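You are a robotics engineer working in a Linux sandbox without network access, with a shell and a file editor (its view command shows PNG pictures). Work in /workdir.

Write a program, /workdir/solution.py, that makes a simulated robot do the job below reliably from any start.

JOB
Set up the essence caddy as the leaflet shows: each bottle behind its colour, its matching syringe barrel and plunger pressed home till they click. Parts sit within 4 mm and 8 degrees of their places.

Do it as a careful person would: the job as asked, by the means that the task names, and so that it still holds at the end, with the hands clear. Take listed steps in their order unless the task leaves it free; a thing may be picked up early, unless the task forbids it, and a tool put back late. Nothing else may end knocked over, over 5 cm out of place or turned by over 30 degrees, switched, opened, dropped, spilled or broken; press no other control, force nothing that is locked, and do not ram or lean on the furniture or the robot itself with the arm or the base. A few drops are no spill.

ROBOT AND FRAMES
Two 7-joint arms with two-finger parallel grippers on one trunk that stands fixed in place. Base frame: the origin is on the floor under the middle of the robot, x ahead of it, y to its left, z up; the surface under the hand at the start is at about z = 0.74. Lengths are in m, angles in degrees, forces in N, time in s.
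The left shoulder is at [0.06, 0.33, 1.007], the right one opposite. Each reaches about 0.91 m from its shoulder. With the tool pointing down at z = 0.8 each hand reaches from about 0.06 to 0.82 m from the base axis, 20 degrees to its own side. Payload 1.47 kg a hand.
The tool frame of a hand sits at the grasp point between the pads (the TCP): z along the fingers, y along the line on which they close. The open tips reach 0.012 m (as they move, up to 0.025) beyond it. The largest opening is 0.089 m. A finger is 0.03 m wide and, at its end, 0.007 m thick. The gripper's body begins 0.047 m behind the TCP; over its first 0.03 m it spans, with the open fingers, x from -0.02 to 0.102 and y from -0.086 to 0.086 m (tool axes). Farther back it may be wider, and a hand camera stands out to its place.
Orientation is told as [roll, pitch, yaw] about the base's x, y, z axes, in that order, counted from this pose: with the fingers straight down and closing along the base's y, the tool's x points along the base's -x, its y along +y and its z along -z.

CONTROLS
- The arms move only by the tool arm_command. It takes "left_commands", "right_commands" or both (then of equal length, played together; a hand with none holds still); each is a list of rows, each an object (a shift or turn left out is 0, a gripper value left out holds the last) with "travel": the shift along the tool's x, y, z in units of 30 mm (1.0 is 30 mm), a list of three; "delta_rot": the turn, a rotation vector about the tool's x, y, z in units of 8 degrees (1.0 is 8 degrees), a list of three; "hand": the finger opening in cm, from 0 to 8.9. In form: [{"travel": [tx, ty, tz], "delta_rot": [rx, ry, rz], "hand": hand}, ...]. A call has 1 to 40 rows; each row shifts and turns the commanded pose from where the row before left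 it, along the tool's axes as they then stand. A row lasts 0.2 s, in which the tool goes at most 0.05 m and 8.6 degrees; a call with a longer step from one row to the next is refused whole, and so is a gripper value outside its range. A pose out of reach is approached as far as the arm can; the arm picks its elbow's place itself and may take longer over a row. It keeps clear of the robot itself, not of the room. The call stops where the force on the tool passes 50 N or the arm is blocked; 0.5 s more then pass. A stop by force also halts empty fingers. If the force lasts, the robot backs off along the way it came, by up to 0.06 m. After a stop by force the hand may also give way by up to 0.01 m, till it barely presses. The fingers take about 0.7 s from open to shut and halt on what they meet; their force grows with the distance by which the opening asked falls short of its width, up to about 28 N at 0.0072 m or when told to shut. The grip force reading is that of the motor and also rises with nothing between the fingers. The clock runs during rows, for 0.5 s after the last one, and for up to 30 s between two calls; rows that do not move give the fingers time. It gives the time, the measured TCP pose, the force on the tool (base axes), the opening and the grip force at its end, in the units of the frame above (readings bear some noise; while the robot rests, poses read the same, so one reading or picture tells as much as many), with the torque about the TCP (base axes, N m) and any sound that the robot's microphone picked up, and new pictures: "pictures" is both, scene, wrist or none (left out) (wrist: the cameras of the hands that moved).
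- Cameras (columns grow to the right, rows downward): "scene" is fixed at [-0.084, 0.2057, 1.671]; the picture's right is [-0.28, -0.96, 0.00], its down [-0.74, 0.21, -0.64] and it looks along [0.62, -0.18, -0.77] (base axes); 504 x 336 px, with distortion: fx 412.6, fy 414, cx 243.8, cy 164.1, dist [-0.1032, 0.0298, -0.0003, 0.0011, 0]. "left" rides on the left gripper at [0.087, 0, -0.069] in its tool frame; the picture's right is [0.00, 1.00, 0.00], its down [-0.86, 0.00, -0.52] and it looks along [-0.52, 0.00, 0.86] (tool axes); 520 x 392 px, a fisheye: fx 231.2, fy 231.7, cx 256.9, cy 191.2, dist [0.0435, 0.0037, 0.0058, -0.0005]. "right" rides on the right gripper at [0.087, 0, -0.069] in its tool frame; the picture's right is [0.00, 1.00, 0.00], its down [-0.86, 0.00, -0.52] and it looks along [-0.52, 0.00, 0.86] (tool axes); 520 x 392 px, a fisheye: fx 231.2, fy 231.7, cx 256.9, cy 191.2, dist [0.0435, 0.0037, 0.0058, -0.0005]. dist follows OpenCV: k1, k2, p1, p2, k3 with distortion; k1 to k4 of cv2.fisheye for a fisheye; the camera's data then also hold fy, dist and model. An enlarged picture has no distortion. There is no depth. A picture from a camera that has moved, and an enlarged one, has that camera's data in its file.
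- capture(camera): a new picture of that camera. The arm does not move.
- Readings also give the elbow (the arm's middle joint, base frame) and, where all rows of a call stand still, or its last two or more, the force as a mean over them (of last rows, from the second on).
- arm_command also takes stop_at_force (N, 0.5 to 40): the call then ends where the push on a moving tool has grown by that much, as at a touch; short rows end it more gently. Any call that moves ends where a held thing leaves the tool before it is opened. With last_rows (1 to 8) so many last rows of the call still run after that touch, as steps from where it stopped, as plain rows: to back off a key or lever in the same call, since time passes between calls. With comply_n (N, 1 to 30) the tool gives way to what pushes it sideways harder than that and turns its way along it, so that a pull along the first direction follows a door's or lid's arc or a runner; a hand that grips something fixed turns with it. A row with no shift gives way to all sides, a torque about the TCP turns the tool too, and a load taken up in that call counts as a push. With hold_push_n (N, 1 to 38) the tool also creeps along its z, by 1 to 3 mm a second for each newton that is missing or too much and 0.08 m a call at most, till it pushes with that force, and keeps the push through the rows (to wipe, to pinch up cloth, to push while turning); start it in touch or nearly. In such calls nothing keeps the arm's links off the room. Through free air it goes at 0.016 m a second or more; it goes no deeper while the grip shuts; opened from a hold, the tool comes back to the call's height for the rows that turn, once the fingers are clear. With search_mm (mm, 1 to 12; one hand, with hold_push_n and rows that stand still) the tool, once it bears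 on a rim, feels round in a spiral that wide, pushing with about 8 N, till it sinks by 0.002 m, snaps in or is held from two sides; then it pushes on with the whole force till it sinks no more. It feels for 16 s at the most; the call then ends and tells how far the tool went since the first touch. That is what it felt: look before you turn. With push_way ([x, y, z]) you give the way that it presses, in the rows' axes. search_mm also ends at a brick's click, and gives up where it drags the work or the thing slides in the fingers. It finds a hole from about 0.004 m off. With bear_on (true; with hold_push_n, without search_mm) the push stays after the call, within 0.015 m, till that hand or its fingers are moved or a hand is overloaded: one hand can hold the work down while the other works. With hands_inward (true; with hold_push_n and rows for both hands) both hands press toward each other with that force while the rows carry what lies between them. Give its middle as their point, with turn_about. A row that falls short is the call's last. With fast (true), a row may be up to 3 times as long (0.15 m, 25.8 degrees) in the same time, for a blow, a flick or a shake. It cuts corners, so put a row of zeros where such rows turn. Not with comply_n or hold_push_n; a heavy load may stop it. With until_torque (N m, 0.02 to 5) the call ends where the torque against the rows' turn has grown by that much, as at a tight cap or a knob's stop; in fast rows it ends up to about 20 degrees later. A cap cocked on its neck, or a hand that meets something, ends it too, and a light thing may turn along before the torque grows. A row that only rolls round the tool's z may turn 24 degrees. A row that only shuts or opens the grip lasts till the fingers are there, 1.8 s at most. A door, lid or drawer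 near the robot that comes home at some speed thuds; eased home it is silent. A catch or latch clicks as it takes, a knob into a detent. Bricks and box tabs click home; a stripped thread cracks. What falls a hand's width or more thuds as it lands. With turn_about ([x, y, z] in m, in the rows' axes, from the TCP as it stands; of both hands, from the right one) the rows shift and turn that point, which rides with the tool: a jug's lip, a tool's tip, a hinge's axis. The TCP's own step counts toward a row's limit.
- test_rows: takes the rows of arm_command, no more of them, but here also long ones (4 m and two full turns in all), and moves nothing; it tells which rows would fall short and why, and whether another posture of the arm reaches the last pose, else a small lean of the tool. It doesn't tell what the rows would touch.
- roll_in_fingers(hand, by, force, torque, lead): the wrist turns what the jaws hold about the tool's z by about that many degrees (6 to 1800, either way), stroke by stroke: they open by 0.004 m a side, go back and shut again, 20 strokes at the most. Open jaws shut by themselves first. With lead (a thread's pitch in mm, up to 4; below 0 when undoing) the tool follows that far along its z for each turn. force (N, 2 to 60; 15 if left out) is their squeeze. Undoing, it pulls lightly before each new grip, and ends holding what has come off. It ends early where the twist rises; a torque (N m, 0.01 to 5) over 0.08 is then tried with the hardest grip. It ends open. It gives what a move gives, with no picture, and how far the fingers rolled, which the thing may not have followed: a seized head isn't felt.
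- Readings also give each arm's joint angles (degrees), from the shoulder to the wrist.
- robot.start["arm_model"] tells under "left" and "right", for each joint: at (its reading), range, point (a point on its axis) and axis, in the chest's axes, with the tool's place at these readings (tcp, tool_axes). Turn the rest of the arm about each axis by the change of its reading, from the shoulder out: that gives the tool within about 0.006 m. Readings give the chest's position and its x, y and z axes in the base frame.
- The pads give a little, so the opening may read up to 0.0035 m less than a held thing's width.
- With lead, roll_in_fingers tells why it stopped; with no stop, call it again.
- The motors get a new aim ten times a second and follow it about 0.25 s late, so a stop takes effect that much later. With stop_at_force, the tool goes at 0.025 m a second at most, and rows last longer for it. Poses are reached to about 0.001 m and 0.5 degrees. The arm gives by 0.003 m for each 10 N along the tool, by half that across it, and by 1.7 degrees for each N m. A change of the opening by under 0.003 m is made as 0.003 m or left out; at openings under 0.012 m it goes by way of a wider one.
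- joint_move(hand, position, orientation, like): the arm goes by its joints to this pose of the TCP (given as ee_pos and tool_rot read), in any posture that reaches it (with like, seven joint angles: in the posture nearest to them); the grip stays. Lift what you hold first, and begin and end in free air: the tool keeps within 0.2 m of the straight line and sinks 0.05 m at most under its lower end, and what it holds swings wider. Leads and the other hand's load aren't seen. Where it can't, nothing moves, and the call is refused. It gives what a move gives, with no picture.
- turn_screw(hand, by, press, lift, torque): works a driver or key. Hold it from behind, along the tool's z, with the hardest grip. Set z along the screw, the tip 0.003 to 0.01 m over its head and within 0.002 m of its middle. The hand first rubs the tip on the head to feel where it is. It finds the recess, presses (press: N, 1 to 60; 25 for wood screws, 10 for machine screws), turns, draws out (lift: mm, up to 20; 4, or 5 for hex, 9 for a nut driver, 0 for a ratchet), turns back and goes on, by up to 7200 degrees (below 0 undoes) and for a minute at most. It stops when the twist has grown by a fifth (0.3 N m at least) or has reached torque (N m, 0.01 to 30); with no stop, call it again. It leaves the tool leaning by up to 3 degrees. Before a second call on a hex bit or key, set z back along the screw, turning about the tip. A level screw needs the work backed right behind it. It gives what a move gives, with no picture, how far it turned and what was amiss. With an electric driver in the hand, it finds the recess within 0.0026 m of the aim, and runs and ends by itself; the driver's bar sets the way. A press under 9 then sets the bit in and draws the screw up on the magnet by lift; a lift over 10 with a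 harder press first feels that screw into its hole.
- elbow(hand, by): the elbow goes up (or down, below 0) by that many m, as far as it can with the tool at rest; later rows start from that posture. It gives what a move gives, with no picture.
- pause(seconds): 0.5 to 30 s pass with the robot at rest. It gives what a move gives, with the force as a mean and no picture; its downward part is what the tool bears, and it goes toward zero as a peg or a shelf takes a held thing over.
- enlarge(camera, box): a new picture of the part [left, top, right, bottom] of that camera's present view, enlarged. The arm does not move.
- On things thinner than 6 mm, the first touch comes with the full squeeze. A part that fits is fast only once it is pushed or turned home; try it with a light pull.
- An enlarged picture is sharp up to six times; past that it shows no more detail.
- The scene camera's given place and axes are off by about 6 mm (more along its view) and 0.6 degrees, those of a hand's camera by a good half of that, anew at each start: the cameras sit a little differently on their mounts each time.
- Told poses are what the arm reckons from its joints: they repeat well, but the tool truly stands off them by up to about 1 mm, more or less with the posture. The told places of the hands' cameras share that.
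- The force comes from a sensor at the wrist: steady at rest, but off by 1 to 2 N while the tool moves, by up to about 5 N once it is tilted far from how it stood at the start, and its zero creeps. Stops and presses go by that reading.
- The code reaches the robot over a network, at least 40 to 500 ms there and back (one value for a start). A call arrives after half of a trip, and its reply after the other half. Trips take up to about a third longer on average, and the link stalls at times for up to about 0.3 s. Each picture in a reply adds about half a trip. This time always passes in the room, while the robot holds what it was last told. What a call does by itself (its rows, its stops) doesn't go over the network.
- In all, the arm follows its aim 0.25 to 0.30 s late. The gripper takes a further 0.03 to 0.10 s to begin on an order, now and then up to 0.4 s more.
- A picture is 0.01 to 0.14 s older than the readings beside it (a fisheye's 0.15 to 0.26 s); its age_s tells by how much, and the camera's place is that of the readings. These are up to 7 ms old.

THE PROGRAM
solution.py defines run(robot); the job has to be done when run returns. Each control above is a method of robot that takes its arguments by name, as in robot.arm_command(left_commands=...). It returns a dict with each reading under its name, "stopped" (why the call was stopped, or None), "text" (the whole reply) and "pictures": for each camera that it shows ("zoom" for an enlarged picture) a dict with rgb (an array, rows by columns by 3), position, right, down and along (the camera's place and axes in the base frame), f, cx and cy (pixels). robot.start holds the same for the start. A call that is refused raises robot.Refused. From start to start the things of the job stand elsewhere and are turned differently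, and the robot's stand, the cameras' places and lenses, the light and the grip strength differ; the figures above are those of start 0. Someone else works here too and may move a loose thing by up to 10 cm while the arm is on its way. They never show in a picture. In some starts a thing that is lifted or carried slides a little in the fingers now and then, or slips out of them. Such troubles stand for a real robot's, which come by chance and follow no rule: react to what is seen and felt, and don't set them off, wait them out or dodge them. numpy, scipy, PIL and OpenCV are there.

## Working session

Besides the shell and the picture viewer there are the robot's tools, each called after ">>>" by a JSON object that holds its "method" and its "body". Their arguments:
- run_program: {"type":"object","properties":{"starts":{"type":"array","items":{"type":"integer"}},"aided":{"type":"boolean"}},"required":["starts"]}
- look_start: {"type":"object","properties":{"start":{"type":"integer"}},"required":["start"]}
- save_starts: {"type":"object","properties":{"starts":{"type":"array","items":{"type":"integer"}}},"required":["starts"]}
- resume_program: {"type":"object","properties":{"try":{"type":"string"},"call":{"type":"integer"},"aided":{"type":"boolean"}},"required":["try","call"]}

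Start 0 reads:
time: 0.0
left_ee_pos: [0.4692, 0.6443, 1.028]
left_tool_rot: [0.0, 0.0, 0.0]
left_contact_force: [0.0, 0.0, 0.0]
left_torque: [0.0, 0.0, 0.0]
left_grip_width: 0.0887
left_grasp_force: 0.2
left_joint angles: [-30.5, 7.4, -7.6, 98.1, 1.0, 74.6, 141.7]
left_elbow: [0.1331, 0.381, 1.2912]
right_ee_pos: [0.4567, -0.2086, 1.0327]
right_tool_rot: [0.0, 0.0, 0.0]
right_contact_force: [0.0, 0.0, 0.0]
right_torque: [0.0, 0.0, 0.0]
right_grip_width: 0.0887
right_grasp_force: 0.1
right_joint angles: [93.5, -32.4, -61.3, 117.6, -28.4, 80.6, -138.5]
right_elbow: [0.1142, -0.4619, 1.2679]
chest position: [0.0002, -0.0, 1.007]
chest axes: [[1.0, -0.0002, 0.0], [0.0002, 1.0, 0.0], [0.0, 0.0, 1.0]]
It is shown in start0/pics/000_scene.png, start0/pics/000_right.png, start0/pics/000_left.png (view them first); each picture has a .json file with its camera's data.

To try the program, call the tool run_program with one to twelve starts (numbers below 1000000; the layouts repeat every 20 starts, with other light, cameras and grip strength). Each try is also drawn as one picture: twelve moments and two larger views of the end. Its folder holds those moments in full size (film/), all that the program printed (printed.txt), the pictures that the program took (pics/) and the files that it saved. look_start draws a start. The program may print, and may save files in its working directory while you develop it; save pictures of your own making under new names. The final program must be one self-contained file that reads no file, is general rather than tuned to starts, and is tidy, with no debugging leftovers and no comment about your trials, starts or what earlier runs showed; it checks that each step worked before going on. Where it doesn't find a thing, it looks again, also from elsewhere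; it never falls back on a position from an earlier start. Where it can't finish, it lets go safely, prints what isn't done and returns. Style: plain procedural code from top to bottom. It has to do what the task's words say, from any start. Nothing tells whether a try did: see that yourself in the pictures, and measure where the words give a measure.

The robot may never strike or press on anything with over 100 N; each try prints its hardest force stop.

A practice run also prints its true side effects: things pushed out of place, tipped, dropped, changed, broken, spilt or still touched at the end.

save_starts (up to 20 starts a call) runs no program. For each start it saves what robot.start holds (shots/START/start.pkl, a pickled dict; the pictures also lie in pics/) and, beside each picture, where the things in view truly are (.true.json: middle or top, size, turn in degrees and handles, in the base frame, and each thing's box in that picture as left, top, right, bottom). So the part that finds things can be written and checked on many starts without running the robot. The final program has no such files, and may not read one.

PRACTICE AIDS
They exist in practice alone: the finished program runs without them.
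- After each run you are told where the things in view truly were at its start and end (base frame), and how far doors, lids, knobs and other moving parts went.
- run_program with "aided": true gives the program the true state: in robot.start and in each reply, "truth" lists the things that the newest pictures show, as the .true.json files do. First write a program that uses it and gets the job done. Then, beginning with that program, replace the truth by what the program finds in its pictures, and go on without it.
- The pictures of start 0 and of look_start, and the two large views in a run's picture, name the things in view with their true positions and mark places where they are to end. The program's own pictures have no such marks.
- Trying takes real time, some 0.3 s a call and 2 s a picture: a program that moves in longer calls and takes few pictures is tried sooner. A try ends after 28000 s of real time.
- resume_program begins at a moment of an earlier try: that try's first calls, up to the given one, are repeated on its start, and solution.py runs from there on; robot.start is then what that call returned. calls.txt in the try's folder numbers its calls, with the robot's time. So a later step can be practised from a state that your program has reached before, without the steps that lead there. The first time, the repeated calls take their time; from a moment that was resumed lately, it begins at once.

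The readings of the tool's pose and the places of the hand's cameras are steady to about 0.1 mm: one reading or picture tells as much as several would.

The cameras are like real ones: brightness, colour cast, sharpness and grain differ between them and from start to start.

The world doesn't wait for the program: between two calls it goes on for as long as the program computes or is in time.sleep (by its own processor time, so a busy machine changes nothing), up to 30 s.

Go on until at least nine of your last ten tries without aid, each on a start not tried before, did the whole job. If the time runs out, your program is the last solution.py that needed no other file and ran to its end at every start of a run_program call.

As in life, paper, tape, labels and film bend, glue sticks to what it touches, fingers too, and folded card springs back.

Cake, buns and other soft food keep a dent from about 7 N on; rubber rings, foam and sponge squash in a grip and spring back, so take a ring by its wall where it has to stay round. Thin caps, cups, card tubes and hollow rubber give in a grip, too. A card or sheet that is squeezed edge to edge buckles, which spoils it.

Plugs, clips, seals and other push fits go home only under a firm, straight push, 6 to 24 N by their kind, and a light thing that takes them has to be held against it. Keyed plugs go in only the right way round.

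```bash
cd /workdir; ls -laR . | head -50; cat start0/pics/*.json; nproc; python3 -c "import cv2, scipy, numpy; print(cv2.__version__, scipy.__version__, numpy.__version__)"
```

```text
.:
total 16
drwxr-xr-x  4 agent agent 4096 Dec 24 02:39 .
drwxr-xr-x 22 root  root  4096 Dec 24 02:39 ..
drwxr-xr-x  2 agent agent 4096 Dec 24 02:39 pics
drwxr-xr-x  3 agent agent 4096 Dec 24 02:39 start0

./pics:
total 8
drwxr-xr-x 2 agent agent 4096 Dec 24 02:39 .
drwxr-xr-x 4 agent agent 4096 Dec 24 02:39 ..

./start0:
total 12
drwxr-xr-x 3 agent agent 4096 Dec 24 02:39 .
drwxr-xr-x 4 agent agent 4096 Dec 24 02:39 ..
drwxr-xr-x 2 agent agent 4096 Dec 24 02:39 pics

./start0/pics:
total 896
drwxr-xr-x 2 agent agent   4096 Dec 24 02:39 .
drwxr-xr-x 3 agent agent   4096 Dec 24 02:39 ..
-rw-r--r-- 1 agent agent    273 Jan  1  1970 000_left.json
-rw-r--r-- 1 agent agent 284493 Jan  1  1970 000_left.png
-rw-r--r-- 1 agent agent    274 Jan  1  1970 000_right.json
-rw-r--r-- 1 agent agent 334556 Jan  1  1970 000_right.png
-rw-r--r-- 1 agent agent    276 Jan  1  1970 000_scene.json
-rw-r--r-- 1 agent agent 272882 Jan  1  1970 000_scene.png
{"position": [0.3837, 0.6447, 1.0973], "right": [-0.0009, 1.0, -0.0015], "down": [0.8564, 0.0015, 0.5162], "along": [0.5162, -0.0008, -0.8564], "f": 231.2, "cx": 256.9, "cy": 191.2, "fy": 231.7, "dist": [0.0435, 0.0037, 0.0058, -0.0005], "model": "fisheye", "age_s": 0.223}{"position": [0.3695, -0.2086, 1.1025], "right": [-0.0013, 1.0, -0.0016], "down": [0.8564, 0.0019, 0.5163], "along": [0.5163, -0.0007, -0.8564], "f": 231.2, "cx": 256.9, "cy": 191.2, "fy": 231.7, "dist": [0.0435, 0.0037, 0.0058, -0.0005], "model": "fisheye", "age_s": 0.155}{"position": [-0.084, 0.2057, 1.671], "right": [-0.2791, -0.9603, 0.0], "down": [-0.7357, 0.2138, -0.6427], "along": [0.6172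, -0.1794, -0.7661], "f": 412.6, "cx": 243.8, "cy": 164.1, "fy": 414.0, "dist": [-0.1032, 0.0298, -0.0003, 0.0011, 0], "model": "radial", "age_s": 0.06}2
4.12.0 1.16.1 2.3.5
```

View /workdir/start0/pics/000_scene.png

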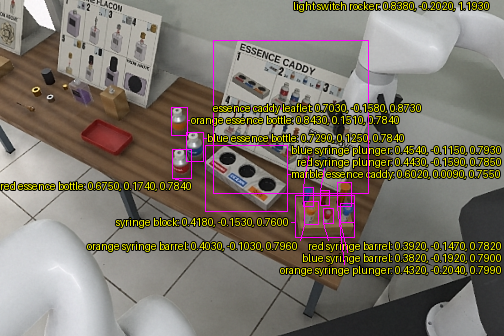

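View /workdir/start0/pics/000_right.png

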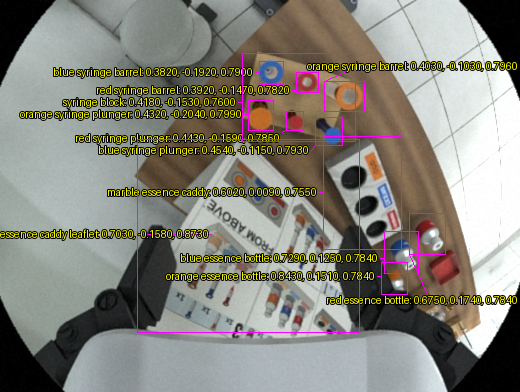

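View /workdir/start0/pics/000_left.png

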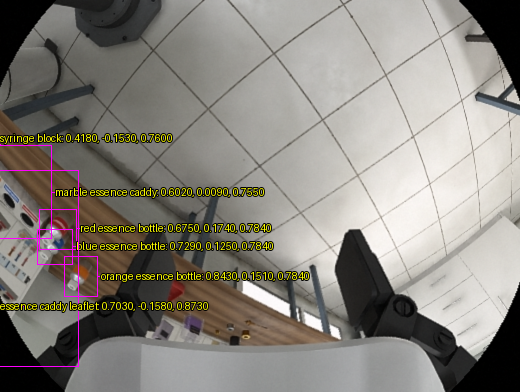

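>>> {"method": "save_starts", "body": {"starts": [0,1,2,3,4,5,6,7,8,9,10,11,12,13,14,15,16,17,18,19]}}

```text
shots/0: start.pkl, pics/000_scene.true.json, pics/000_right.true.json, pics/000_left.true.json
shots/1: start.pkl, pics/000_scene.true.json, pics/000_right.true.json, pics/000_left.true.json
shots/2: start.pkl, pics/000_scene.true.json, pics/000_right.true.json, pics/000_left.true.json
shots/3: start.pkl, pics/000_scene.true.json, pics/000_right.true.json, pics/000_left.true.json
shots/4: start.pkl, pics/000_scene.true.json, pics/000_right.true.json, pics/000_left.true.json
shots/5: start.pkl, pics/000_scene.true.json, pics/000_right.true.json, pics/000_left.true.json
shots/6: start.pkl, pics/000_scene.true.json, pics/000_right.true.json, pics/000_left.true.json
shots/7: start.pkl, pics/000_scene.true.json, pics/000_right.true.json, pics/000_left.true.json
shots/8: start.pkl, pics/000_scene.true.json, pics/000_right.true.json, pics/000_left.true.json
shots/9: start.pkl, pics/000_scene.true.json, pics/000_right.true.json, pics/000_left.true.json
shots/10: start.pkl, pics/000_scene.true.json, pics/000_right.true.json, pics/000_left.true.json
shots/11: start.pkl, pics/000_scene.true.json, pics/000_right.true.json, pics/000_left.true.json
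shots/12: start.pkl, pics/000_scene.true.json, pics/000_right.true.json, pics/000_left.true.json
shots/13: start.pkl, pics/000_scene.true.json, pics/000_right.true.json, pics/000_left.true.json
shots/14: start.pkl, pics/000_scene.true.json, pics/000_right.true.json, pics/000_left.true.json
shots/15: start.pkl, pics/000_scene.true.json, pics/000_right.true.json, pics/000_left.true.json
shots/16: start.pkl, pics/000_scene.true.json, pics/000_right.true.json, pics/000_left.true.json
shots/17: start.pkl, pics/000_scene.true.json, pics/000_right.true.json, pics/000_left.true.json
shots/18: start.pkl, pics/000_scene.true.json, pics/000_right.true.json, pics/000_left.true.json
shots/19: start.pkl, pics/000_scene.true.json, pics/000_right.true.json, pics/000_left.true.json
```

```bash
cd /workdir; ls -R shots | head -30; cat shots/0/pics/*scene.true.json; python3 -c "
import pickle
d=pickle.load(open('shots/0/start.pkl','rb'))
for k,v in d.items():
    if k=='pictures':
        for c,p in v.items(): print(c,{a:(b if a!='rgb' else b.shape) for a,b in p.items()})
    else: print(k,':',v)
"
```

```text
shots:
0
1
10
11
12
13
14
15
16
17
18
19
2
3
4
5
6
7
8
9

shots/0:
pics
start.pkl

shots/0/pics:
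000_left.json
000_left.png
000_left.true.json
{"time_s": 0.0, "things": [{"name": "marble essence caddy", "centre": [0.602, 0.009, 0.755], "size": [0.226, 0.088, 0.03], "yaw": -146.0, "tilt": 0, "foot_top_z": [0.74, 0.77], "box": [205, 145, 287, 211]}, {"name": "red essence bottle", "centre": [0.675, 0.174, 0.784], "size": [0.045, 0.045, 0.088], "yaw": -143.0, "tilt": 0, "foot_top_z": [0.74, 0.828], "box": [172, 149, 191, 178]}, {"name": "blue essence bottle", "centre": [0.729, 0.125, 0.784], "size": [0.045, 0.045, 0.088], "yaw": -128.0, "tilt": 0, "foot_top_z": [0.74, 0.828], "box": [186, 132, 203, 161]}, {"name": "orange essence bottle", "centre": [0.843, 0.151, 0.784], "size": [0.045, 0.045, 0.088], "yaw": 112.0, "tilt": 0, "foot_top_z": [0.74, 0.828], "box": [171, 107, 187, 135]}, {"name": "red syringe barrel", "centre": [0.392, -0.147, 0.782], "size": [0.024, 0.023, 0.072], "yaw": -103.0, "tilt": 0, "foot_top_z": [0.746, 0.818], "box": [323, 208, 333, 223]}, {"name": "red syringe plunger", "centre": [0.443, -0.159, 0.785], "size": [0.018, 0.018, 0.078], "yaw": -103.0, "tilt": 0, "foot_top_z": [0.746, 0.824], "box": [320, 190, 329, 205]}, {"name": "blue syringe barrel", "centre": [0.382, -0.192, 0.79], "size": [0.027, 0.026, 0.088], "yaw": -103.0, "tilt": 0, "foot_top_z": [0.746, 0.834], "box": [340, 203, 354, 222]}, {"name": "blue syringe plunger", "centre": [0.454, -0.115, 0.793], "size": [0.021, 0.021, 0.094], "yaw": -103.0, "tilt": 0, "foot_top_z": [0.746, 0.84], "box": [303, 187, 313, 206]}, {"name": "orange syringe barrel", "centre": [0.403, -0.103, 0.796], "size": [0.032, 0.03, 0.1], "yaw": -103.0, "tilt": 0, "foot_top_z": [0.746, 0.846], "box": [304, 201, 318, 224]}, {"name": "orange syringe plunger", "centre": [0.432, -0.204, 0.799], "size": [0.026, 0.026, 0.106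], "yaw": -103.0, "tilt": 0, "foot_top_z": [0.746, 0.852], "box": [337, 182, 351, 206]}, {"name": "syringe block", "centre": [0.418, -0.153, 0.76], "size": [0.134, 0.094, 0.04], "yaw": -103.0, "tilt": 0, "foot_top_z": [0.74, 0.78], "box": [295, 195, 354, 237]}, {"name": "essence caddy leaflet", "centre": [0.703, -0.158, 0.873], "size": [0.42, 0.193, 0.265], "yaw": -136.0, "tilt": 0, "foot_top_z": [0.74, 1.005], "box": [213, 40, 368, 193]}, {"name": "light switch rocker", "centre": [0.838, -0.202, 1.193], "handles": [[0.839, -0.203, 1.173]], "moves": "turns", "axis": [-0.71, -0.71, 0.0], "pivot": [0.839, -0.203, 1.193], "now": 7.0, "shut_open": [-7.0, 7.0], "box": [293, -15, 309, -10]}]}stopped : None
text : time: 0.0
left_ee_pos: [0.4692, 0.6443, 1.028]
left_tool_rot: [0.0, 0.0, 0.0]
left_contact_force: [0.0, 0.0, 0.0]
left_torque: [0.0, 0.0, 0.0]
left_grip_width: 0.0887
left_grasp_force: 0.2
left_joint angles: [-30.5, 7.4, -7.6, 98.1, 1.0, 74.6, 141.7]
left_elbow: [0.1331, 0.381, 1.2912]
right_ee_pos: [0.4567, -0.2086, 1.0327]
right_tool_rot: [0.0, 0.0, 0.0]
right_contact_force: [0.0, 0.0, 0.0]
right_torque: [0.0, 0.0, 0.0]
right_grip_width: 0.0887
right_grasp_force: 0.1
right_joint angles: [93.5, -32.4, -61.3, 117.6, -28.4, 80.6, -138.5]
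right_elbow: [0.1142, -0.4619, 1.2679]
chest position: [0.0002, -0.0, 1.007]
chest axes: [[1.0, -0.0002, 0.0], [0.0002, 1.0, 0.0], [0.0, 0.0, 1.0]]
time : 0.0
left_ee_pos : [0.4692, 0.6443, 1.028]
left_tool_rot : [0.0, 0.0, 0.0]
left_contact_force : [0.0, 0.0, 0.0]
left_torque : [0.0, 0.0, 0.0]
left_grip_width : 0.0887
left_grasp_force : 0.2
left_joint angles : [-30.5, 7.4, -7.6, 98.1, 1.0, 74.6, 141.7]
left_elbow : [0.1331, 0.381, 1.2912]
right_ee_pos : [0.4567, -0.2086, 1.0327]
right_tool_rot : [0.0, 0.0, 0.0]
right_contact_force : [0.0, 0.0, 0.0]
right_torque : [0.0, 0.0, 0.0]
right_grip_width : 0.0887
right_grasp_force : 0.1
right_joint angles : [93.5, -32.4, -61.3, 117.6, -28.4, 80.6, -138.5]
right_elbow : [0.1142, -0.4619, 1.2679]
chest position : [0.0002, -0.0, 1.007]
chest axes : [[1.0, -0.0002, 0.0], [0.0002, 1.0, 0.0], [0.0, 0.0, 1.0]]
scene {'position': array([-0.084 ,  0.2057,  1.671 ]), 'right': array([-0.2791, -0.9603,  0.    ]), 'down': array([-0.7357,  0.2138, -0.6427]), 'along': array([ 0.6172, -0.1794, -0.7661]), 'f': 412.6, 'cx': 243.8, 'cy': 164.1, 'fy': 414.0, 'dist': array([-0.1032,  0.0298, -0.0003,  0.0011,  0.    ]), 'model': 'radial', 'age_s': 0.06, 'rgb': (336, 504, 3)}
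right {'position': array([ 0.3695, -0.2086,  1.1025]), 'right': array([-0.0013,  1.    , -0.0016]), 'down': array([0.8564, 0.0019, 0.5163]), 'along': array([ 5.163e-01, -7.000e-04, -8.564e-01]), 'f': 231.2, 'cx': 256.9, 'cy': 191.2, 'fy': 231.7, 'dist': array([ 0.0435,  0.0037,  0.0058, -0.0005]), 'model': 'fisheye', 'age_s': 0.155, 'rgb': (392, 520, 3)}
left {'position': array([0.3837, 0.6447, 1.0973]), 'right': array([-9.0e-04,  1.0e+00, -1.5e-03]), 'down': array([0.8564, 0.0015, 0.5162]), 'along': array([ 5.162e-01, -8.000e-04, -8.564e-01]), 'f': 231.2, 'cx': 256.9, 'cy': 191.2, 'fy': 231.7, 'dist': array([ 0.0435,  0.0037,  0.0058, -0.0005]), 'model': 'fisheye', 'age_s': 0.223, 'rgb': (392, 520, 3)}
arm_model : {'left': {'at': [-30.48, 7.39, -7.61, 98.07, 1.04, 74.63, 141.68], 'range': [[-175.0, 175.0], [-116.0, 118.0], [-175.0, 175.0], [-3.0, 181.0], [-175.0, 175.0], [-95.0, 178.0], [-175.0, 175.0]], 'point': [[0.06, 0.33, 0.0], [0.06, 0.33, 0.0], [0.0925, 0.3491, 0.2906], [0.1334, 0.3813, 0.2839], [0.4095, 0.5976, 0.2677], [0.4095, 0.5976, 0.2677], [0.4692, 0.6447, 0.1707]], 'axis': [[0.0, 0.0, -1.0], [-0.5073, 0.8618, 0.0], [-0.1108, -0.0652, -0.9917], [-0.616, 0.7875, 0.017], [-0.7566, -0.5976, 0.2654], [-0.6199, 0.7847, -0.0004], [0.0, 0.0005, 1.0]], 'slides': [False, False, False, False, False, False, False], 'tcp': [0.4692, 0.6446, 0.0209], 'tool_axes': [[-1.0, 0.0002, 0.0], [0.0002, 1.0, -0.0005], [0.0, -0.0005, -1.0]]}, 'right': {'at': [93.5, -32.36, -61.26, 117.6, -28.43, 80.61, -138.45], 'range': [[-175.0, 175.0], [-116.0, 118.0], [-175.0, 175.0], [-3.0, 181.0], [-175.0, 175.0], [-95.0, 178.0], [-175.0, 175.0]], 'point': [[0.06, -0.33, 0.0], [0.06, -0.33, 0.0], [0.0696, -0.4865, 0.2475], [0.1142, -0.4625, 0.261], [0.3999, -0.2586, 0.2723], [0.3999, -0.2586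, 0.2723], [0.4568, -0.2082, 0.1753]], 'axis': [[0.0, 0.0, 1.0], [-0.9981, -0.0611, 0.0], [0.0327, -0.5343, 0.8447], [-0.5251, 0.7099, 0.4694], [0.7385, 0.6542, -0.1633], [-0.6632, 0.7485, -0.0003], [0.0001, -0.0003, -1.0]], 'slides': [False, False, False, False, False, False, False], 'tcp': [0.4568, -0.2083, 0.0255], 'tool_axes': [[-1.0, 0.0001, -0.0001], [0.0001, 1.0, -0.0003], [0.0001, -0.0003, -1.0]]}}
```

```bash
cd /workdir; cat > mont.py <<'E'
import pickle,numpy as np,cv2,json
from PIL import Image
for cam in ['scene']:
  for part in range(2):
    ims=[pickle.load(open(f'shots/{s}/start.pkl','rb'))['pictures'][cam]['rgb'] for s in range(part*10,part*10+10)]
    ims+= [ims[0]*0]*2
    Image.fromarray(np.vstack([np.hstack(ims[i*3:i*3+3]) for i in range(4)])).save(f'm_{cam}{part}.png')
for s in range(20):
    d=pickle.load(open(f'shots/{s}/start.pkl','rb'))
    print('==',s,d['left_ee_pos'],d['right_ee_pos'],d['left_tool_rot'],d['right_tool_rot'],d['chest position'],d['pictures']['scene']['position'],d['pictures']['scene']['along'])
    for t in json.load(open(f'shots/{s}/pics/000_scene.true.json'))['things']:
        if 'size' in t: print('   ',t['name'],t['centre'],t['size'],t['yaw'],t['foot_top_z'])
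E
python3 mont.py > truths.txt; head -130 truths.txt
```

```text
== 0 [0.4692, 0.6443, 1.028] [0.4567, -0.2086, 1.0327] [0.0, 0.0, 0.0] [0.0, 0.0, 0.0] [0.0002, -0.0, 1.007] [-0.084   0.2057  1.671 ] [ 0.6172 -0.1794 -0.7661]
    marble essence caddy [0.602, 0.009, 0.755] [0.226, 0.088, 0.03] -146.0 [0.74, 0.77]
    red essence bottle [0.675, 0.174, 0.784] [0.045, 0.045, 0.088] -143.0 [0.74, 0.828]
    blue essence bottle [0.729, 0.125, 0.784] [0.045, 0.045, 0.088] -128.0 [0.74, 0.828]
    orange essence bottle [0.843, 0.151, 0.784] [0.045, 0.045, 0.088] 112.0 [0.74, 0.828]
    red syringe barrel [0.392, -0.147, 0.782] [0.024, 0.023, 0.072] -103.0 [0.746, 0.818]
    red syringe plunger [0.443, -0.159, 0.785] [0.018, 0.018, 0.078] -103.0 [0.746, 0.824]
    blue syringe barrel [0.382, -0.192, 0.79] [0.027, 0.026, 0.088] -103.0 [0.746, 0.834]
    blue syringe plunger [0.454, -0.115, 0.793] [0.021, 0.021, 0.094] -103.0 [0.746, 0.84]
    orange syringe barrel [0.403, -0.103, 0.796] [0.032, 0.03, 0.1] -103.0 [0.746, 0.846]
    orange syringe plunger [0.432, -0.204, 0.799] [0.026, 0.026, 0.106] -103.0 [0.746, 0.852]
    syringe block [0.418, -0.153, 0.76] [0.134, 0.094, 0.04] -103.0 [0.74, 0.78]
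    essence caddy leaflet [0.703, -0.158, 0.873] [0.42, 0.193, 0.265] -136.0 [0.74, 1.005]
== 1 [0.455, 0.0855, 1.0146] [0.4375, -0.3059, 1.0521] [-0.1, 0.0, 0.1] [0.0, 0.0, 0.1] [0.0, 0.0, 1.0071] [-0.1329 -0.4826  1.4154] [ 0.6037  0.5252 -0.5998]
    marble essence caddy [0.437, 0.013, 0.755] [0.226, 0.088, 0.03] -88.0 [0.74, 0.77]
    red essence bottle [0.305, 0.227, 0.784] [0.045, 0.045, 0.088] -82.0 [0.74, 0.828]
    blue essence bottle [0.441, 0.185, 0.784] [0.045, 0.045, 0.088] -57.0 [0.74, 0.828]
    orange essence bottle [0.322, 0.311, 0.784] [0.045, 0.045, 0.088] 136.0 [0.74, 0.828]
    red syringe barrel [0.355, -0.186, 0.782] [0.024, 0.023, 0.072] -119.0 [0.746, 0.818]
    red syringe plunger [0.401, -0.211, 0.785] [0.018, 0.018, 0.078] -119.0 [0.746, 0.824]
    blue syringe barrel [0.333, -0.226, 0.79] [0.027, 0.026, 0.088] -119.0 [0.746, 0.834]
    blue syringe plunger [0.423, -0.171, 0.793] [0.021, 0.021, 0.094] -119.0 [0.746, 0.84]
    orange syringe barrel [0.378, -0.145, 0.796] [0.032, 0.03, 0.1] -119.0 [0.746, 0.846]
    orange syringe plunger [0.378, -0.251, 0.799] [0.026, 0.026, 0.106] -119.0 [0.746, 0.852]
    essence caddy leaflet [0.607, -0.019, 0.873] [0.42, 0.193, 0.265] -91.0 [0.74, 1.005]
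    syringe block [0.378, -0.198, 0.76] [0.134, 0.094, 0.04] -119.0 [0.74, 0.78]
== 2 [0.371, 0.1255, 1.0844] [0.4191, -0.1969, 1.0109] [0.0, 0.0, 0.0] [0.0, 0.0, 0.1] [-0.0, -0.0002, 1.007] [ 0.0183 -0.4292  1.5145] [ 0.3411  0.5446 -0.7662]
    marble essence caddy [0.364, 0.038, 0.755] [0.226, 0.088, 0.03] -84.0 [0.74, 0.77]
    red essence bottle [0.307, 0.219, 0.784] [0.045, 0.045, 0.088] 157.0 [0.74, 0.828]
    blue essence bottle [0.383, 0.204, 0.784] [0.045, 0.045, 0.088] 70.0 [0.74, 0.828]
    orange essence bottle [0.443, 0.398, 0.784] [0.045, 0.045, 0.088] 90.0 [0.74, 0.828]
    red syringe barrel [0.345, -0.185, 0.782] [0.024, 0.023, 0.072] -88.0 [0.746, 0.818]
    red syringe plunger [0.397, -0.183, 0.785] [0.018, 0.018, 0.078] -88.0 [0.746, 0.824]
    blue syringe barrel [0.347, -0.231, 0.79] [0.027, 0.026, 0.088] -88.0 [0.746, 0.834]
    blue syringe plunger [0.395, -0.137, 0.793] [0.021, 0.021, 0.094] -88.0 [0.746, 0.84]
    orange syringe barrel [0.343, -0.139, 0.796] [0.032, 0.03, 0.1] -88.0 [0.746, 0.846]
    orange syringe plunger [0.399, -0.229, 0.799] [0.026, 0.026, 0.106] -88.0 [0.746, 0.852]
    syringe block [0.371, -0.184, 0.76] [0.134, 0.094, 0.04] -88.0 [0.74, 0.78]
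    essence caddy leaflet [0.561, 0.06, 0.873] [0.42, 0.193, 0.265] -90.0 [0.74, 1.005]
== 3 [0.4697, 0.2543, 1.0234] [0.4417, -0.1378, 0.9969] [0.1, -0.1, 0.1] [0.0, 0.0, 0.1] [0.0001, 0.0, 1.0071] [-0.0091 -0.2589  1.5874] [ 0.3671  0.3871 -0.8458]
    marble essence caddy [0.389, 0.107, 0.755] [0.226, 0.088, 0.03] -117.0 [0.74, 0.77]
    red essence bottle [0.326, 0.293, 0.784] [0.045, 0.045, 0.088] -80.0 [0.74, 0.828]
    blue essence bottle [0.398, 0.292, 0.784] [0.045, 0.045, 0.088] -106.0 [0.74, 0.828]
    orange essence bottle [0.465, 0.396, 0.784] [0.045, 0.045, 0.088] 117.0 [0.74, 0.828]
    red syringe barrel [0.31, -0.112, 0.782] [0.024, 0.023, 0.072] -82.0 [0.746, 0.818]
    red syringe plunger [0.362, -0.105, 0.785] [0.018, 0.018, 0.078] -82.0 [0.746, 0.824]
    blue syringe barrel [0.316, -0.158, 0.79] [0.027, 0.026, 0.088] -82.0 [0.746, 0.834]
    blue syringe plunger [0.356, -0.06, 0.793] [0.021, 0.021, 0.094] -82.0 [0.746, 0.84]
    orange syringe barrel [0.304, -0.066, 0.796] [0.032, 0.03, 0.1] -82.0 [0.746, 0.846]
    orange syringe plunger [0.368, -0.151, 0.799] [0.026, 0.026, 0.106] -82.0 [0.746, 0.852]
    syringe block [0.336, -0.109, 0.76] [0.134, 0.094, 0.04] -82.0 [0.74, 0.78]
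    essence caddy leaflet [0.612, 0.089, 0.873] [0.42, 0.193, 0.265] -89.0 [0.74, 1.005]
    white spray pump [0.455, 0.63, 0.802] [0.018, 0.018, 0.104] -90.0 [0.75, 0.854]
    pump block [0.455, 0.63, 0.786] [0.055, 0.055, 0.092] -90.0 [0.74, 0.832]
    scrap tray [0.345, 0.58, 0.752] [0.15, 0.085, 0.024] -90.0 [0.74, 0.764]
== 4 [0.44, 0.1441, 0.9876] [0.4069, -0.2202, 1.0917] [0.0, 0.0, 0.1] [0.0, 0.0, 0.1] [-0.0, -0.0001, 1.0071] [0.1686 0.6526 1.4181] [ 0.2645 -0.6509 -0.7116]
    marble essence caddy [0.456, 0.043, 0.755] [0.226, 0.088, 0.03] 71.0 [0.74, 0.77]
    red essence bottle [0.362, 0.265, 0.784] [0.045, 0.045, 0.088] -67.0 [0.74, 0.828]
    blue essence bottle [0.441, 0.24, 0.784] [0.045, 0.045, 0.088] 149.0 [0.74, 0.828]
    orange essence bottle [0.393, 0.336, 0.784] [0.045, 0.045, 0.088] 13.0 [0.74, 0.828]
    red syringe barrel [0.448, -0.169, 0.782] [0.024, 0.023, 0.072] -98.0 [0.746, 0.818]
    red syringe plunger [0.5, -0.177, 0.785] [0.018, 0.018, 0.078] -98.0 [0.746, 0.824]
    blue syringe barrel [0.442, -0.215, 0.79] [0.027, 0.026, 0.088] -98.0 [0.746, 0.834]
    blue syringe plunger [0.507, -0.132, 0.793] [0.021, 0.021, 0.094] -98.0 [0.746, 0.84]
    orange syringe barrel [0.455, -0.124, 0.796] [0.032, 0.03, 0.1] -98.0 [0.746, 0.846]
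    orange syringe plunger [0.493, -0.223, 0.799] [0.026, 0.026, 0.106] -98.0 [0.746, 0.852]
    essence caddy leaflet [0.653, 0.096, 0.873] [0.42, 0.193, 0.265] -89.0 [0.74, 1.005]
    syringe block [0.474, -0.173, 0.76] [0.134, 0.094, 0.04] -98.0 [0.74, 0.78]
== 5 [0.4423, 0.1365, 1.0056] [0.4095, -0.2154, 1.0314] [0.0, 0.0, 0.1] [0.0, -0.1, 0.0] [-0.0001, -0.0, 1.007] [0.1211 0.7245 1.3559] [ 0.2655 -0.7783 -0.5691]
    marble essence caddy [0.462, 0.045, 0.755] [0.226, 0.088, 0.03] -98.0 [0.74, 0.77]
    red essence bottle [0.394, 0.256, 0.784] [0.045, 0.045, 0.088] -72.0 [0.74, 0.828]
    blue essence bottle [0.465, 0.226, 0.784] [0.045, 0.045, 0.088] -75.0 [0.74, 0.828]
    orange essence bottle [0.436, 0.35, 0.784] [0.045, 0.045, 0.088] 53.0 [0.74, 0.828]
    red syringe barrel [0.415, -0.161, 0.782] [0.024, 0.023, 0.072] -86.0 [0.746, 0.818]
    red syringe plunger [0.467, -0.157, 0.785] [0.018, 0.018, 0.078] -86.0 [0.746, 0.824]
    blue syringe barrel [0.418, -0.207, 0.79] [0.027, 0.026, 0.088] -86.0 [0.746, 0.834]
    blue syringe plunger [0.463, -0.111, 0.793] [0.021, 0.021, 0.094] -86.0 [0.746, 0.84]
    orange syringe barrel [0.412, -0.115, 0.796] [0.032, 0.03, 0.1] -86.0 [0.746, 0.846]
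    orange syringe plunger [0.47, -0.203, 0.799] [0.026, 0.026, 0.106] -86.0 [0.746, 0.852]
    syringe block [0.441, -0.159, 0.76] [0.134, 0.094, 0.04] -86.0 [0.74, 0.78]
    essence caddy leaflet [0.645, 0.017, 0.873] [0.42, 0.193, 0.265] -88.0 [0.74, 1.005]
== 6 [0.4327, 0.1657, 1.004] [0.474, -0.3171, 0.9858] [0.0, 0.0, 0.1] [0.0, 0.0, 0.0] [0.0001, 0.0001, 1.007] [-0.0709 -0.459   1.5581] [ 0.4467  0.4642 -0.7649]
    marble essence caddy [0.376, 0.038, 0.755] [0.226, 0.088, 0.03] -86.0 [0.74, 0.77]
    red essence bottle [0.246, 0.117, 0.784] [0.045, 0.045, 0.088] 150.0 [0.74, 0.828]
    blue essence bottle [0.377, 0.212, 0.784] [0.045, 0.045, 0.088] -37.0 [0.74, 0.828]
    orange essence bottle [0.333, 0.308, 0.784] [0.045, 0.045, 0.088] -82.0 [0.74, 0.828]
    red syringe barrel [0.278, -0.17, 0.782] [0.024, 0.023, 0.072] -101.0 [0.746, 0.818]
    red syringe plunger [0.329, -0.18, 0.785] [0.018, 0.018, 0.078] -101.0 [0.746, 0.824]
    blue syringe barrel [0.269, -0.215, 0.79] [0.027, 0.026, 0.088] -101.0 [0.746, 0.834]
    blue syringe plunger [0.338, -0.135, 0.793] [0.021, 0.021, 0.094] -101.0 [0.746, 0.84]
    orange syringe barrel [0.287, -0.125, 0.796] [0.032, 0.03, 0.1] -101.0 [0.746, 0.846]
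    orange syringe plunger [0.32, -0.225, 0.799] [0.026, 0.026, 0.106] -101.0 [0.746, 0.852]
    essence caddy leaflet [0.557, 0.045, 0.873] [0.42, 0.193, 0.265] -91.0 [0.74, 1.005]
    syringe block [0.304, -0.175, 0.76] [0.134, 0.094, 0.04] -101.0 [0.74, 0.78]
== 7 [0.4624, 0.0186, 1.0021] [0.4263, -0.3208, 1.0046] [0.0, 0.0, 0.1] [0.0, -0.1, 0.1] [-0.0001, -0.0001, 1.0069] [-0.0019 -0.0164  1.6721] [ 0.4045 -0.0118 -0.9145]
    marble essence caddy [0.378, -0.022, 0.755] [0.226, 0.088, 0.03] -83.0 [0.74, 0.77]
    red essence bottle [0.313, 0.164, 0.784] [0.045, 0.045, 0.088] 125.0 [0.74, 0.828]
    blue essence bottle [0.469, 0.174, 0.784] [0.045, 0.045, 0.088] -76.0 [0.74, 0.828]
    orange essence bottle [0.363, 0.286, 0.784] [0.045, 0.045, 0.088] -81.0 [0.74, 0.828]
    red syringe barrel [0.34, -0.256, 0.782] [0.024, 0.023, 0.072] -62.0 [0.746, 0.818]
    red syringe plunger [0.386, -0.231, 0.785] [0.018, 0.018, 0.078] -62.0 [0.746, 0.824]
    blue syringe barrel [0.362, -0.296, 0.79] [0.027, 0.026, 0.088] -62.0 [0.746, 0.834]
    blue syringe plunger [0.365, -0.191, 0.793] [0.021, 0.021, 0.094] -62.0 [0.746, 0.84]
    orange syringe barrel [0.319, -0.215, 0.796] [0.032, 0.03, 0.1] -62.0 [0.746, 0.846]
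    orange syringe plunger [0.408, -0.272, 0.799] [0.026, 0.026, 0.106] -62.0 [0.746, 0.852]
    essence caddy leaflet [0.555, -0.093, 0.873] [0.42, 0.193, 0.265] -90.0 [0.74, 1.005]
    syringe block [0.363, -0.244, 0.76] [0.134, 0.094, 0.04] -62.0 [0.74, 0.78]
== 8 [0.4644, 0.1705, 0.9981] [0.4281, -0.1742, 1.0633] [0.0, 0.1, 0.1] [-0.1, 0.0, 0.1] [-0.0001, 0.0, 1.007] [0.1148 0.6872 1.3837] [ 0.4366 -0.6793 -0.5898]
    marble essence caddy [0.549, 0.05, 0.755] [0.226, 0.088, 0.03] -83.0 [0.74, 0.77]
    red essence bottle [0.527, 0.296, 0.784] [0.045, 0.045, 0.088] -63.0 [0.74, 0.828]
    blue essence bottle [0.527, 0.216, 0.784] [0.045, 0.045, 0.088] -101.0 [0.74, 0.828]
    orange essence bottle [0.517, 0.391, 0.784] [0.045, 0.045, 0.088] -59.0 [0.74, 0.828]
    red syringe barrel [0.496, -0.169, 0.782] [0.024, 0.023, 0.072] -100.0 [0.746, 0.818]
    red syringe plunger [0.548, -0.178, 0.785] [0.018, 0.018, 0.078] -100.0 [0.746, 0.824]
    blue syringe barrel [0.489, -0.214, 0.79] [0.027, 0.026, 0.088] -100.0 [0.746, 0.834]
    blue syringe plunger [0.555, -0.132, 0.793] [0.021, 0.021, 0.094] -100.0 [0.746, 0.84]
    orange syringe barrel [0.504, -0.124, 0.796] [0.032, 0.03, 0.1] -100.0 [0.746, 0.846]
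    orange syringe plunger [0.54, -0.223, 0.799] [0.026, 0.026, 0.106] -100.0 [0.746, 0.852]
    syringe block [0.522, -0.173, 0.76] [0.134, 0.094, 0.04] -100.0 [0.74, 0.78]
    essence caddy leaflet [0.743, 0.071, 0.873] [0.42, 0.193, 0.265] -92.0 [0.74, 1.005]
    scrap tray [0.495, 0.53, 0.752] [0.15, 0.085, 0.024] -90.0 [0.74, 0.764]
== 9 [0.4446, 0.1289, 1.0021] [0.4561, -0.3073, 1.0363] [-0.1, 0.0, 0.1] [0.0, 0.0, 0.0] [-0.0001, 0.0001, 1.0071] [-0.0735 -0.4     1.466 ] [ 0.5689  0.4628 -0.6798]
    marble essence caddy [0.437, 0.039, 0.755] [0.226, 0.088, 0.03] -87.0 [0.74, 0.77]
    red essence bottle [0.366, 0.264, 0.784] [0.045, 0.045, 0.088] 175.0 [0.74, 0.828]
    blue essence bottle [0.437, 0.205, 0.784] [0.045, 0.045, 0.088] -162.0 [0.74, 0.828]
    orange essence bottle [0.433, 0.328, 0.784] [0.045, 0.045, 0.088] -89.0 [0.74, 0.828]
    red syringe barrel [0.385, -0.175, 0.782] [0.024, 0.023, 0.072] -88.0 [0.746, 0.818]
    red syringe plunger [0.437, -0.173, 0.785] [0.018, 0.018, 0.078] -88.0 [0.746, 0.824]
    blue syringe barrel [0.387, -0.221, 0.79] [0.027, 0.026, 0.088] -88.0 [0.746, 0.834]
    blue syringe plunger [0.436, -0.127, 0.793] [0.021, 0.021, 0.094] -88.0 [0.746, 0.84]
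```

View /workdir/m_scene0.png

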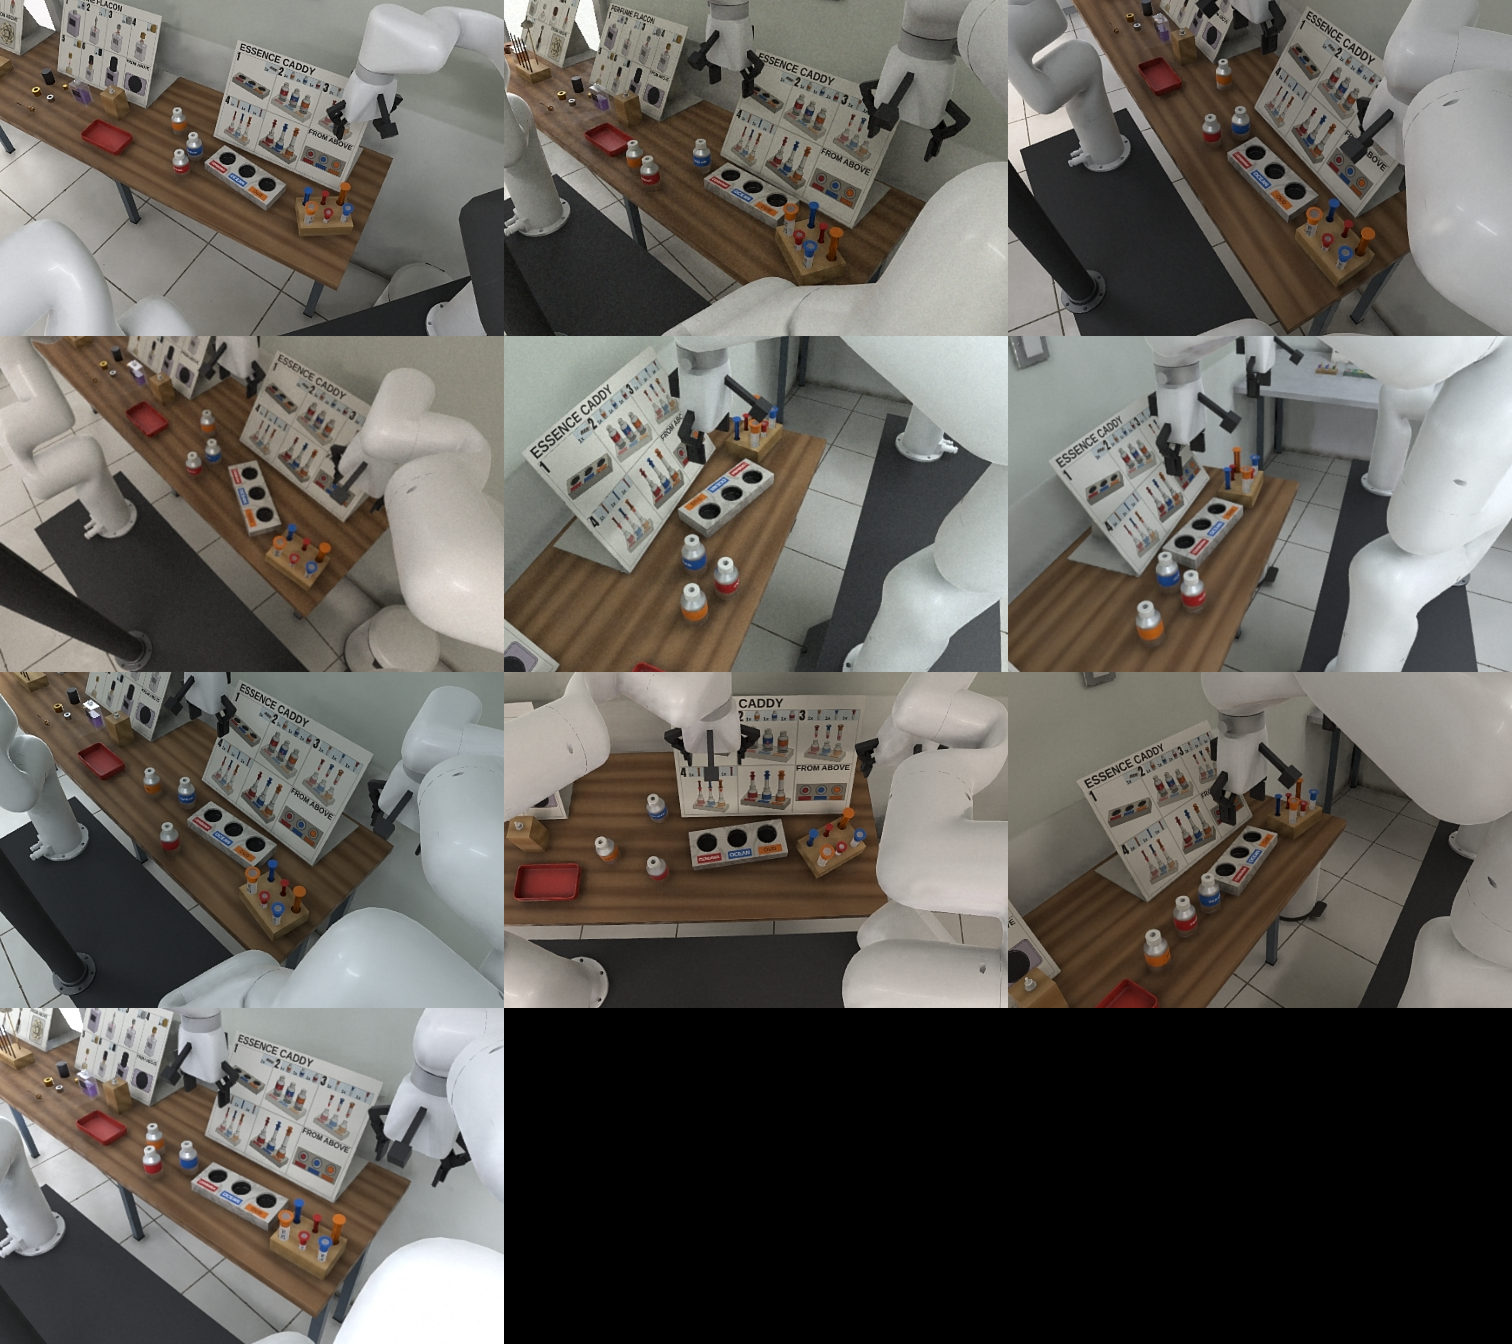

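View /workdir/m_scene1.png

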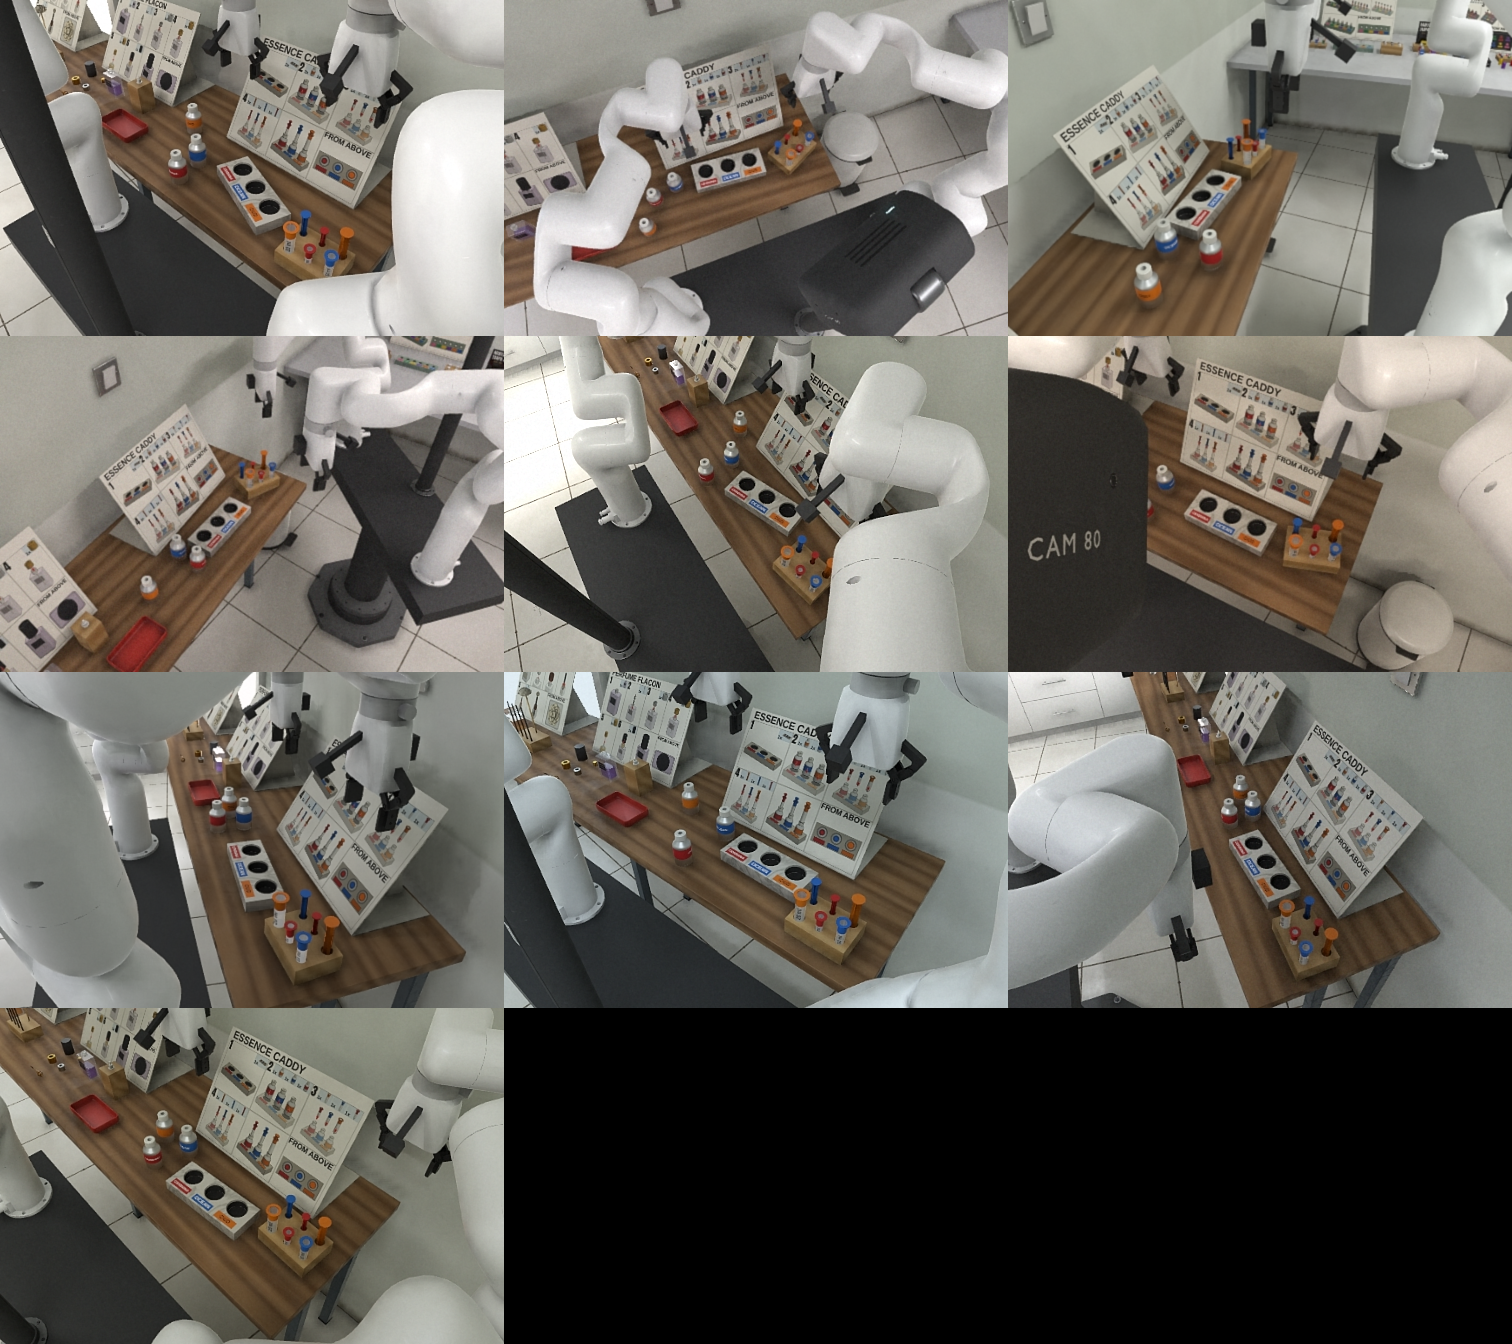

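>>> {"method": "look_start", "body": {"start": 1}}

```text
time: 0.0
left_ee_pos: [0.455, 0.0855, 1.0146]
left_tool_rot: [-0.1, 0.0, 0.1]
left_contact_force: [0.0, 0.0, 0.0]
left_torque: [0.0, 0.0, 0.0]
left_grip_width: 0.0888
left_grasp_force: 0.2
left_joint angles: [28.6, -2.5, 3.1, 111.9, 0.2, 70.5, -148.3]
left_elbow: [0.093, 0.3091, 1.302]
right_ee_pos: [0.4375, -0.3059, 1.0521]
right_tool_rot: [0.0, 0.0, 0.1]
right_contact_force: [0.0, 0.0, 0.0]
right_torque: [0.0, 0.0, 0.0]
right_grip_width: 0.0888
right_grasp_force: 0.1
right_joint angles: [77.1, -41.1, -53.3, 120.6, -31.8, 87.5, -146.6]
right_elbow: [0.0642, -0.5039, 1.249]
chest position: [0.0, 0.0, 1.0071]
chest axes: [[1.0, 0.0004, 0.0], [-0.0004, 1.0, 0.0], [0.0, 0.0, 1.0]]
pictures: runs/002_start1/pics/000_scene.png, runs/002_start1/pics/000_right.png, runs/002_start1/pics/000_left.png
```

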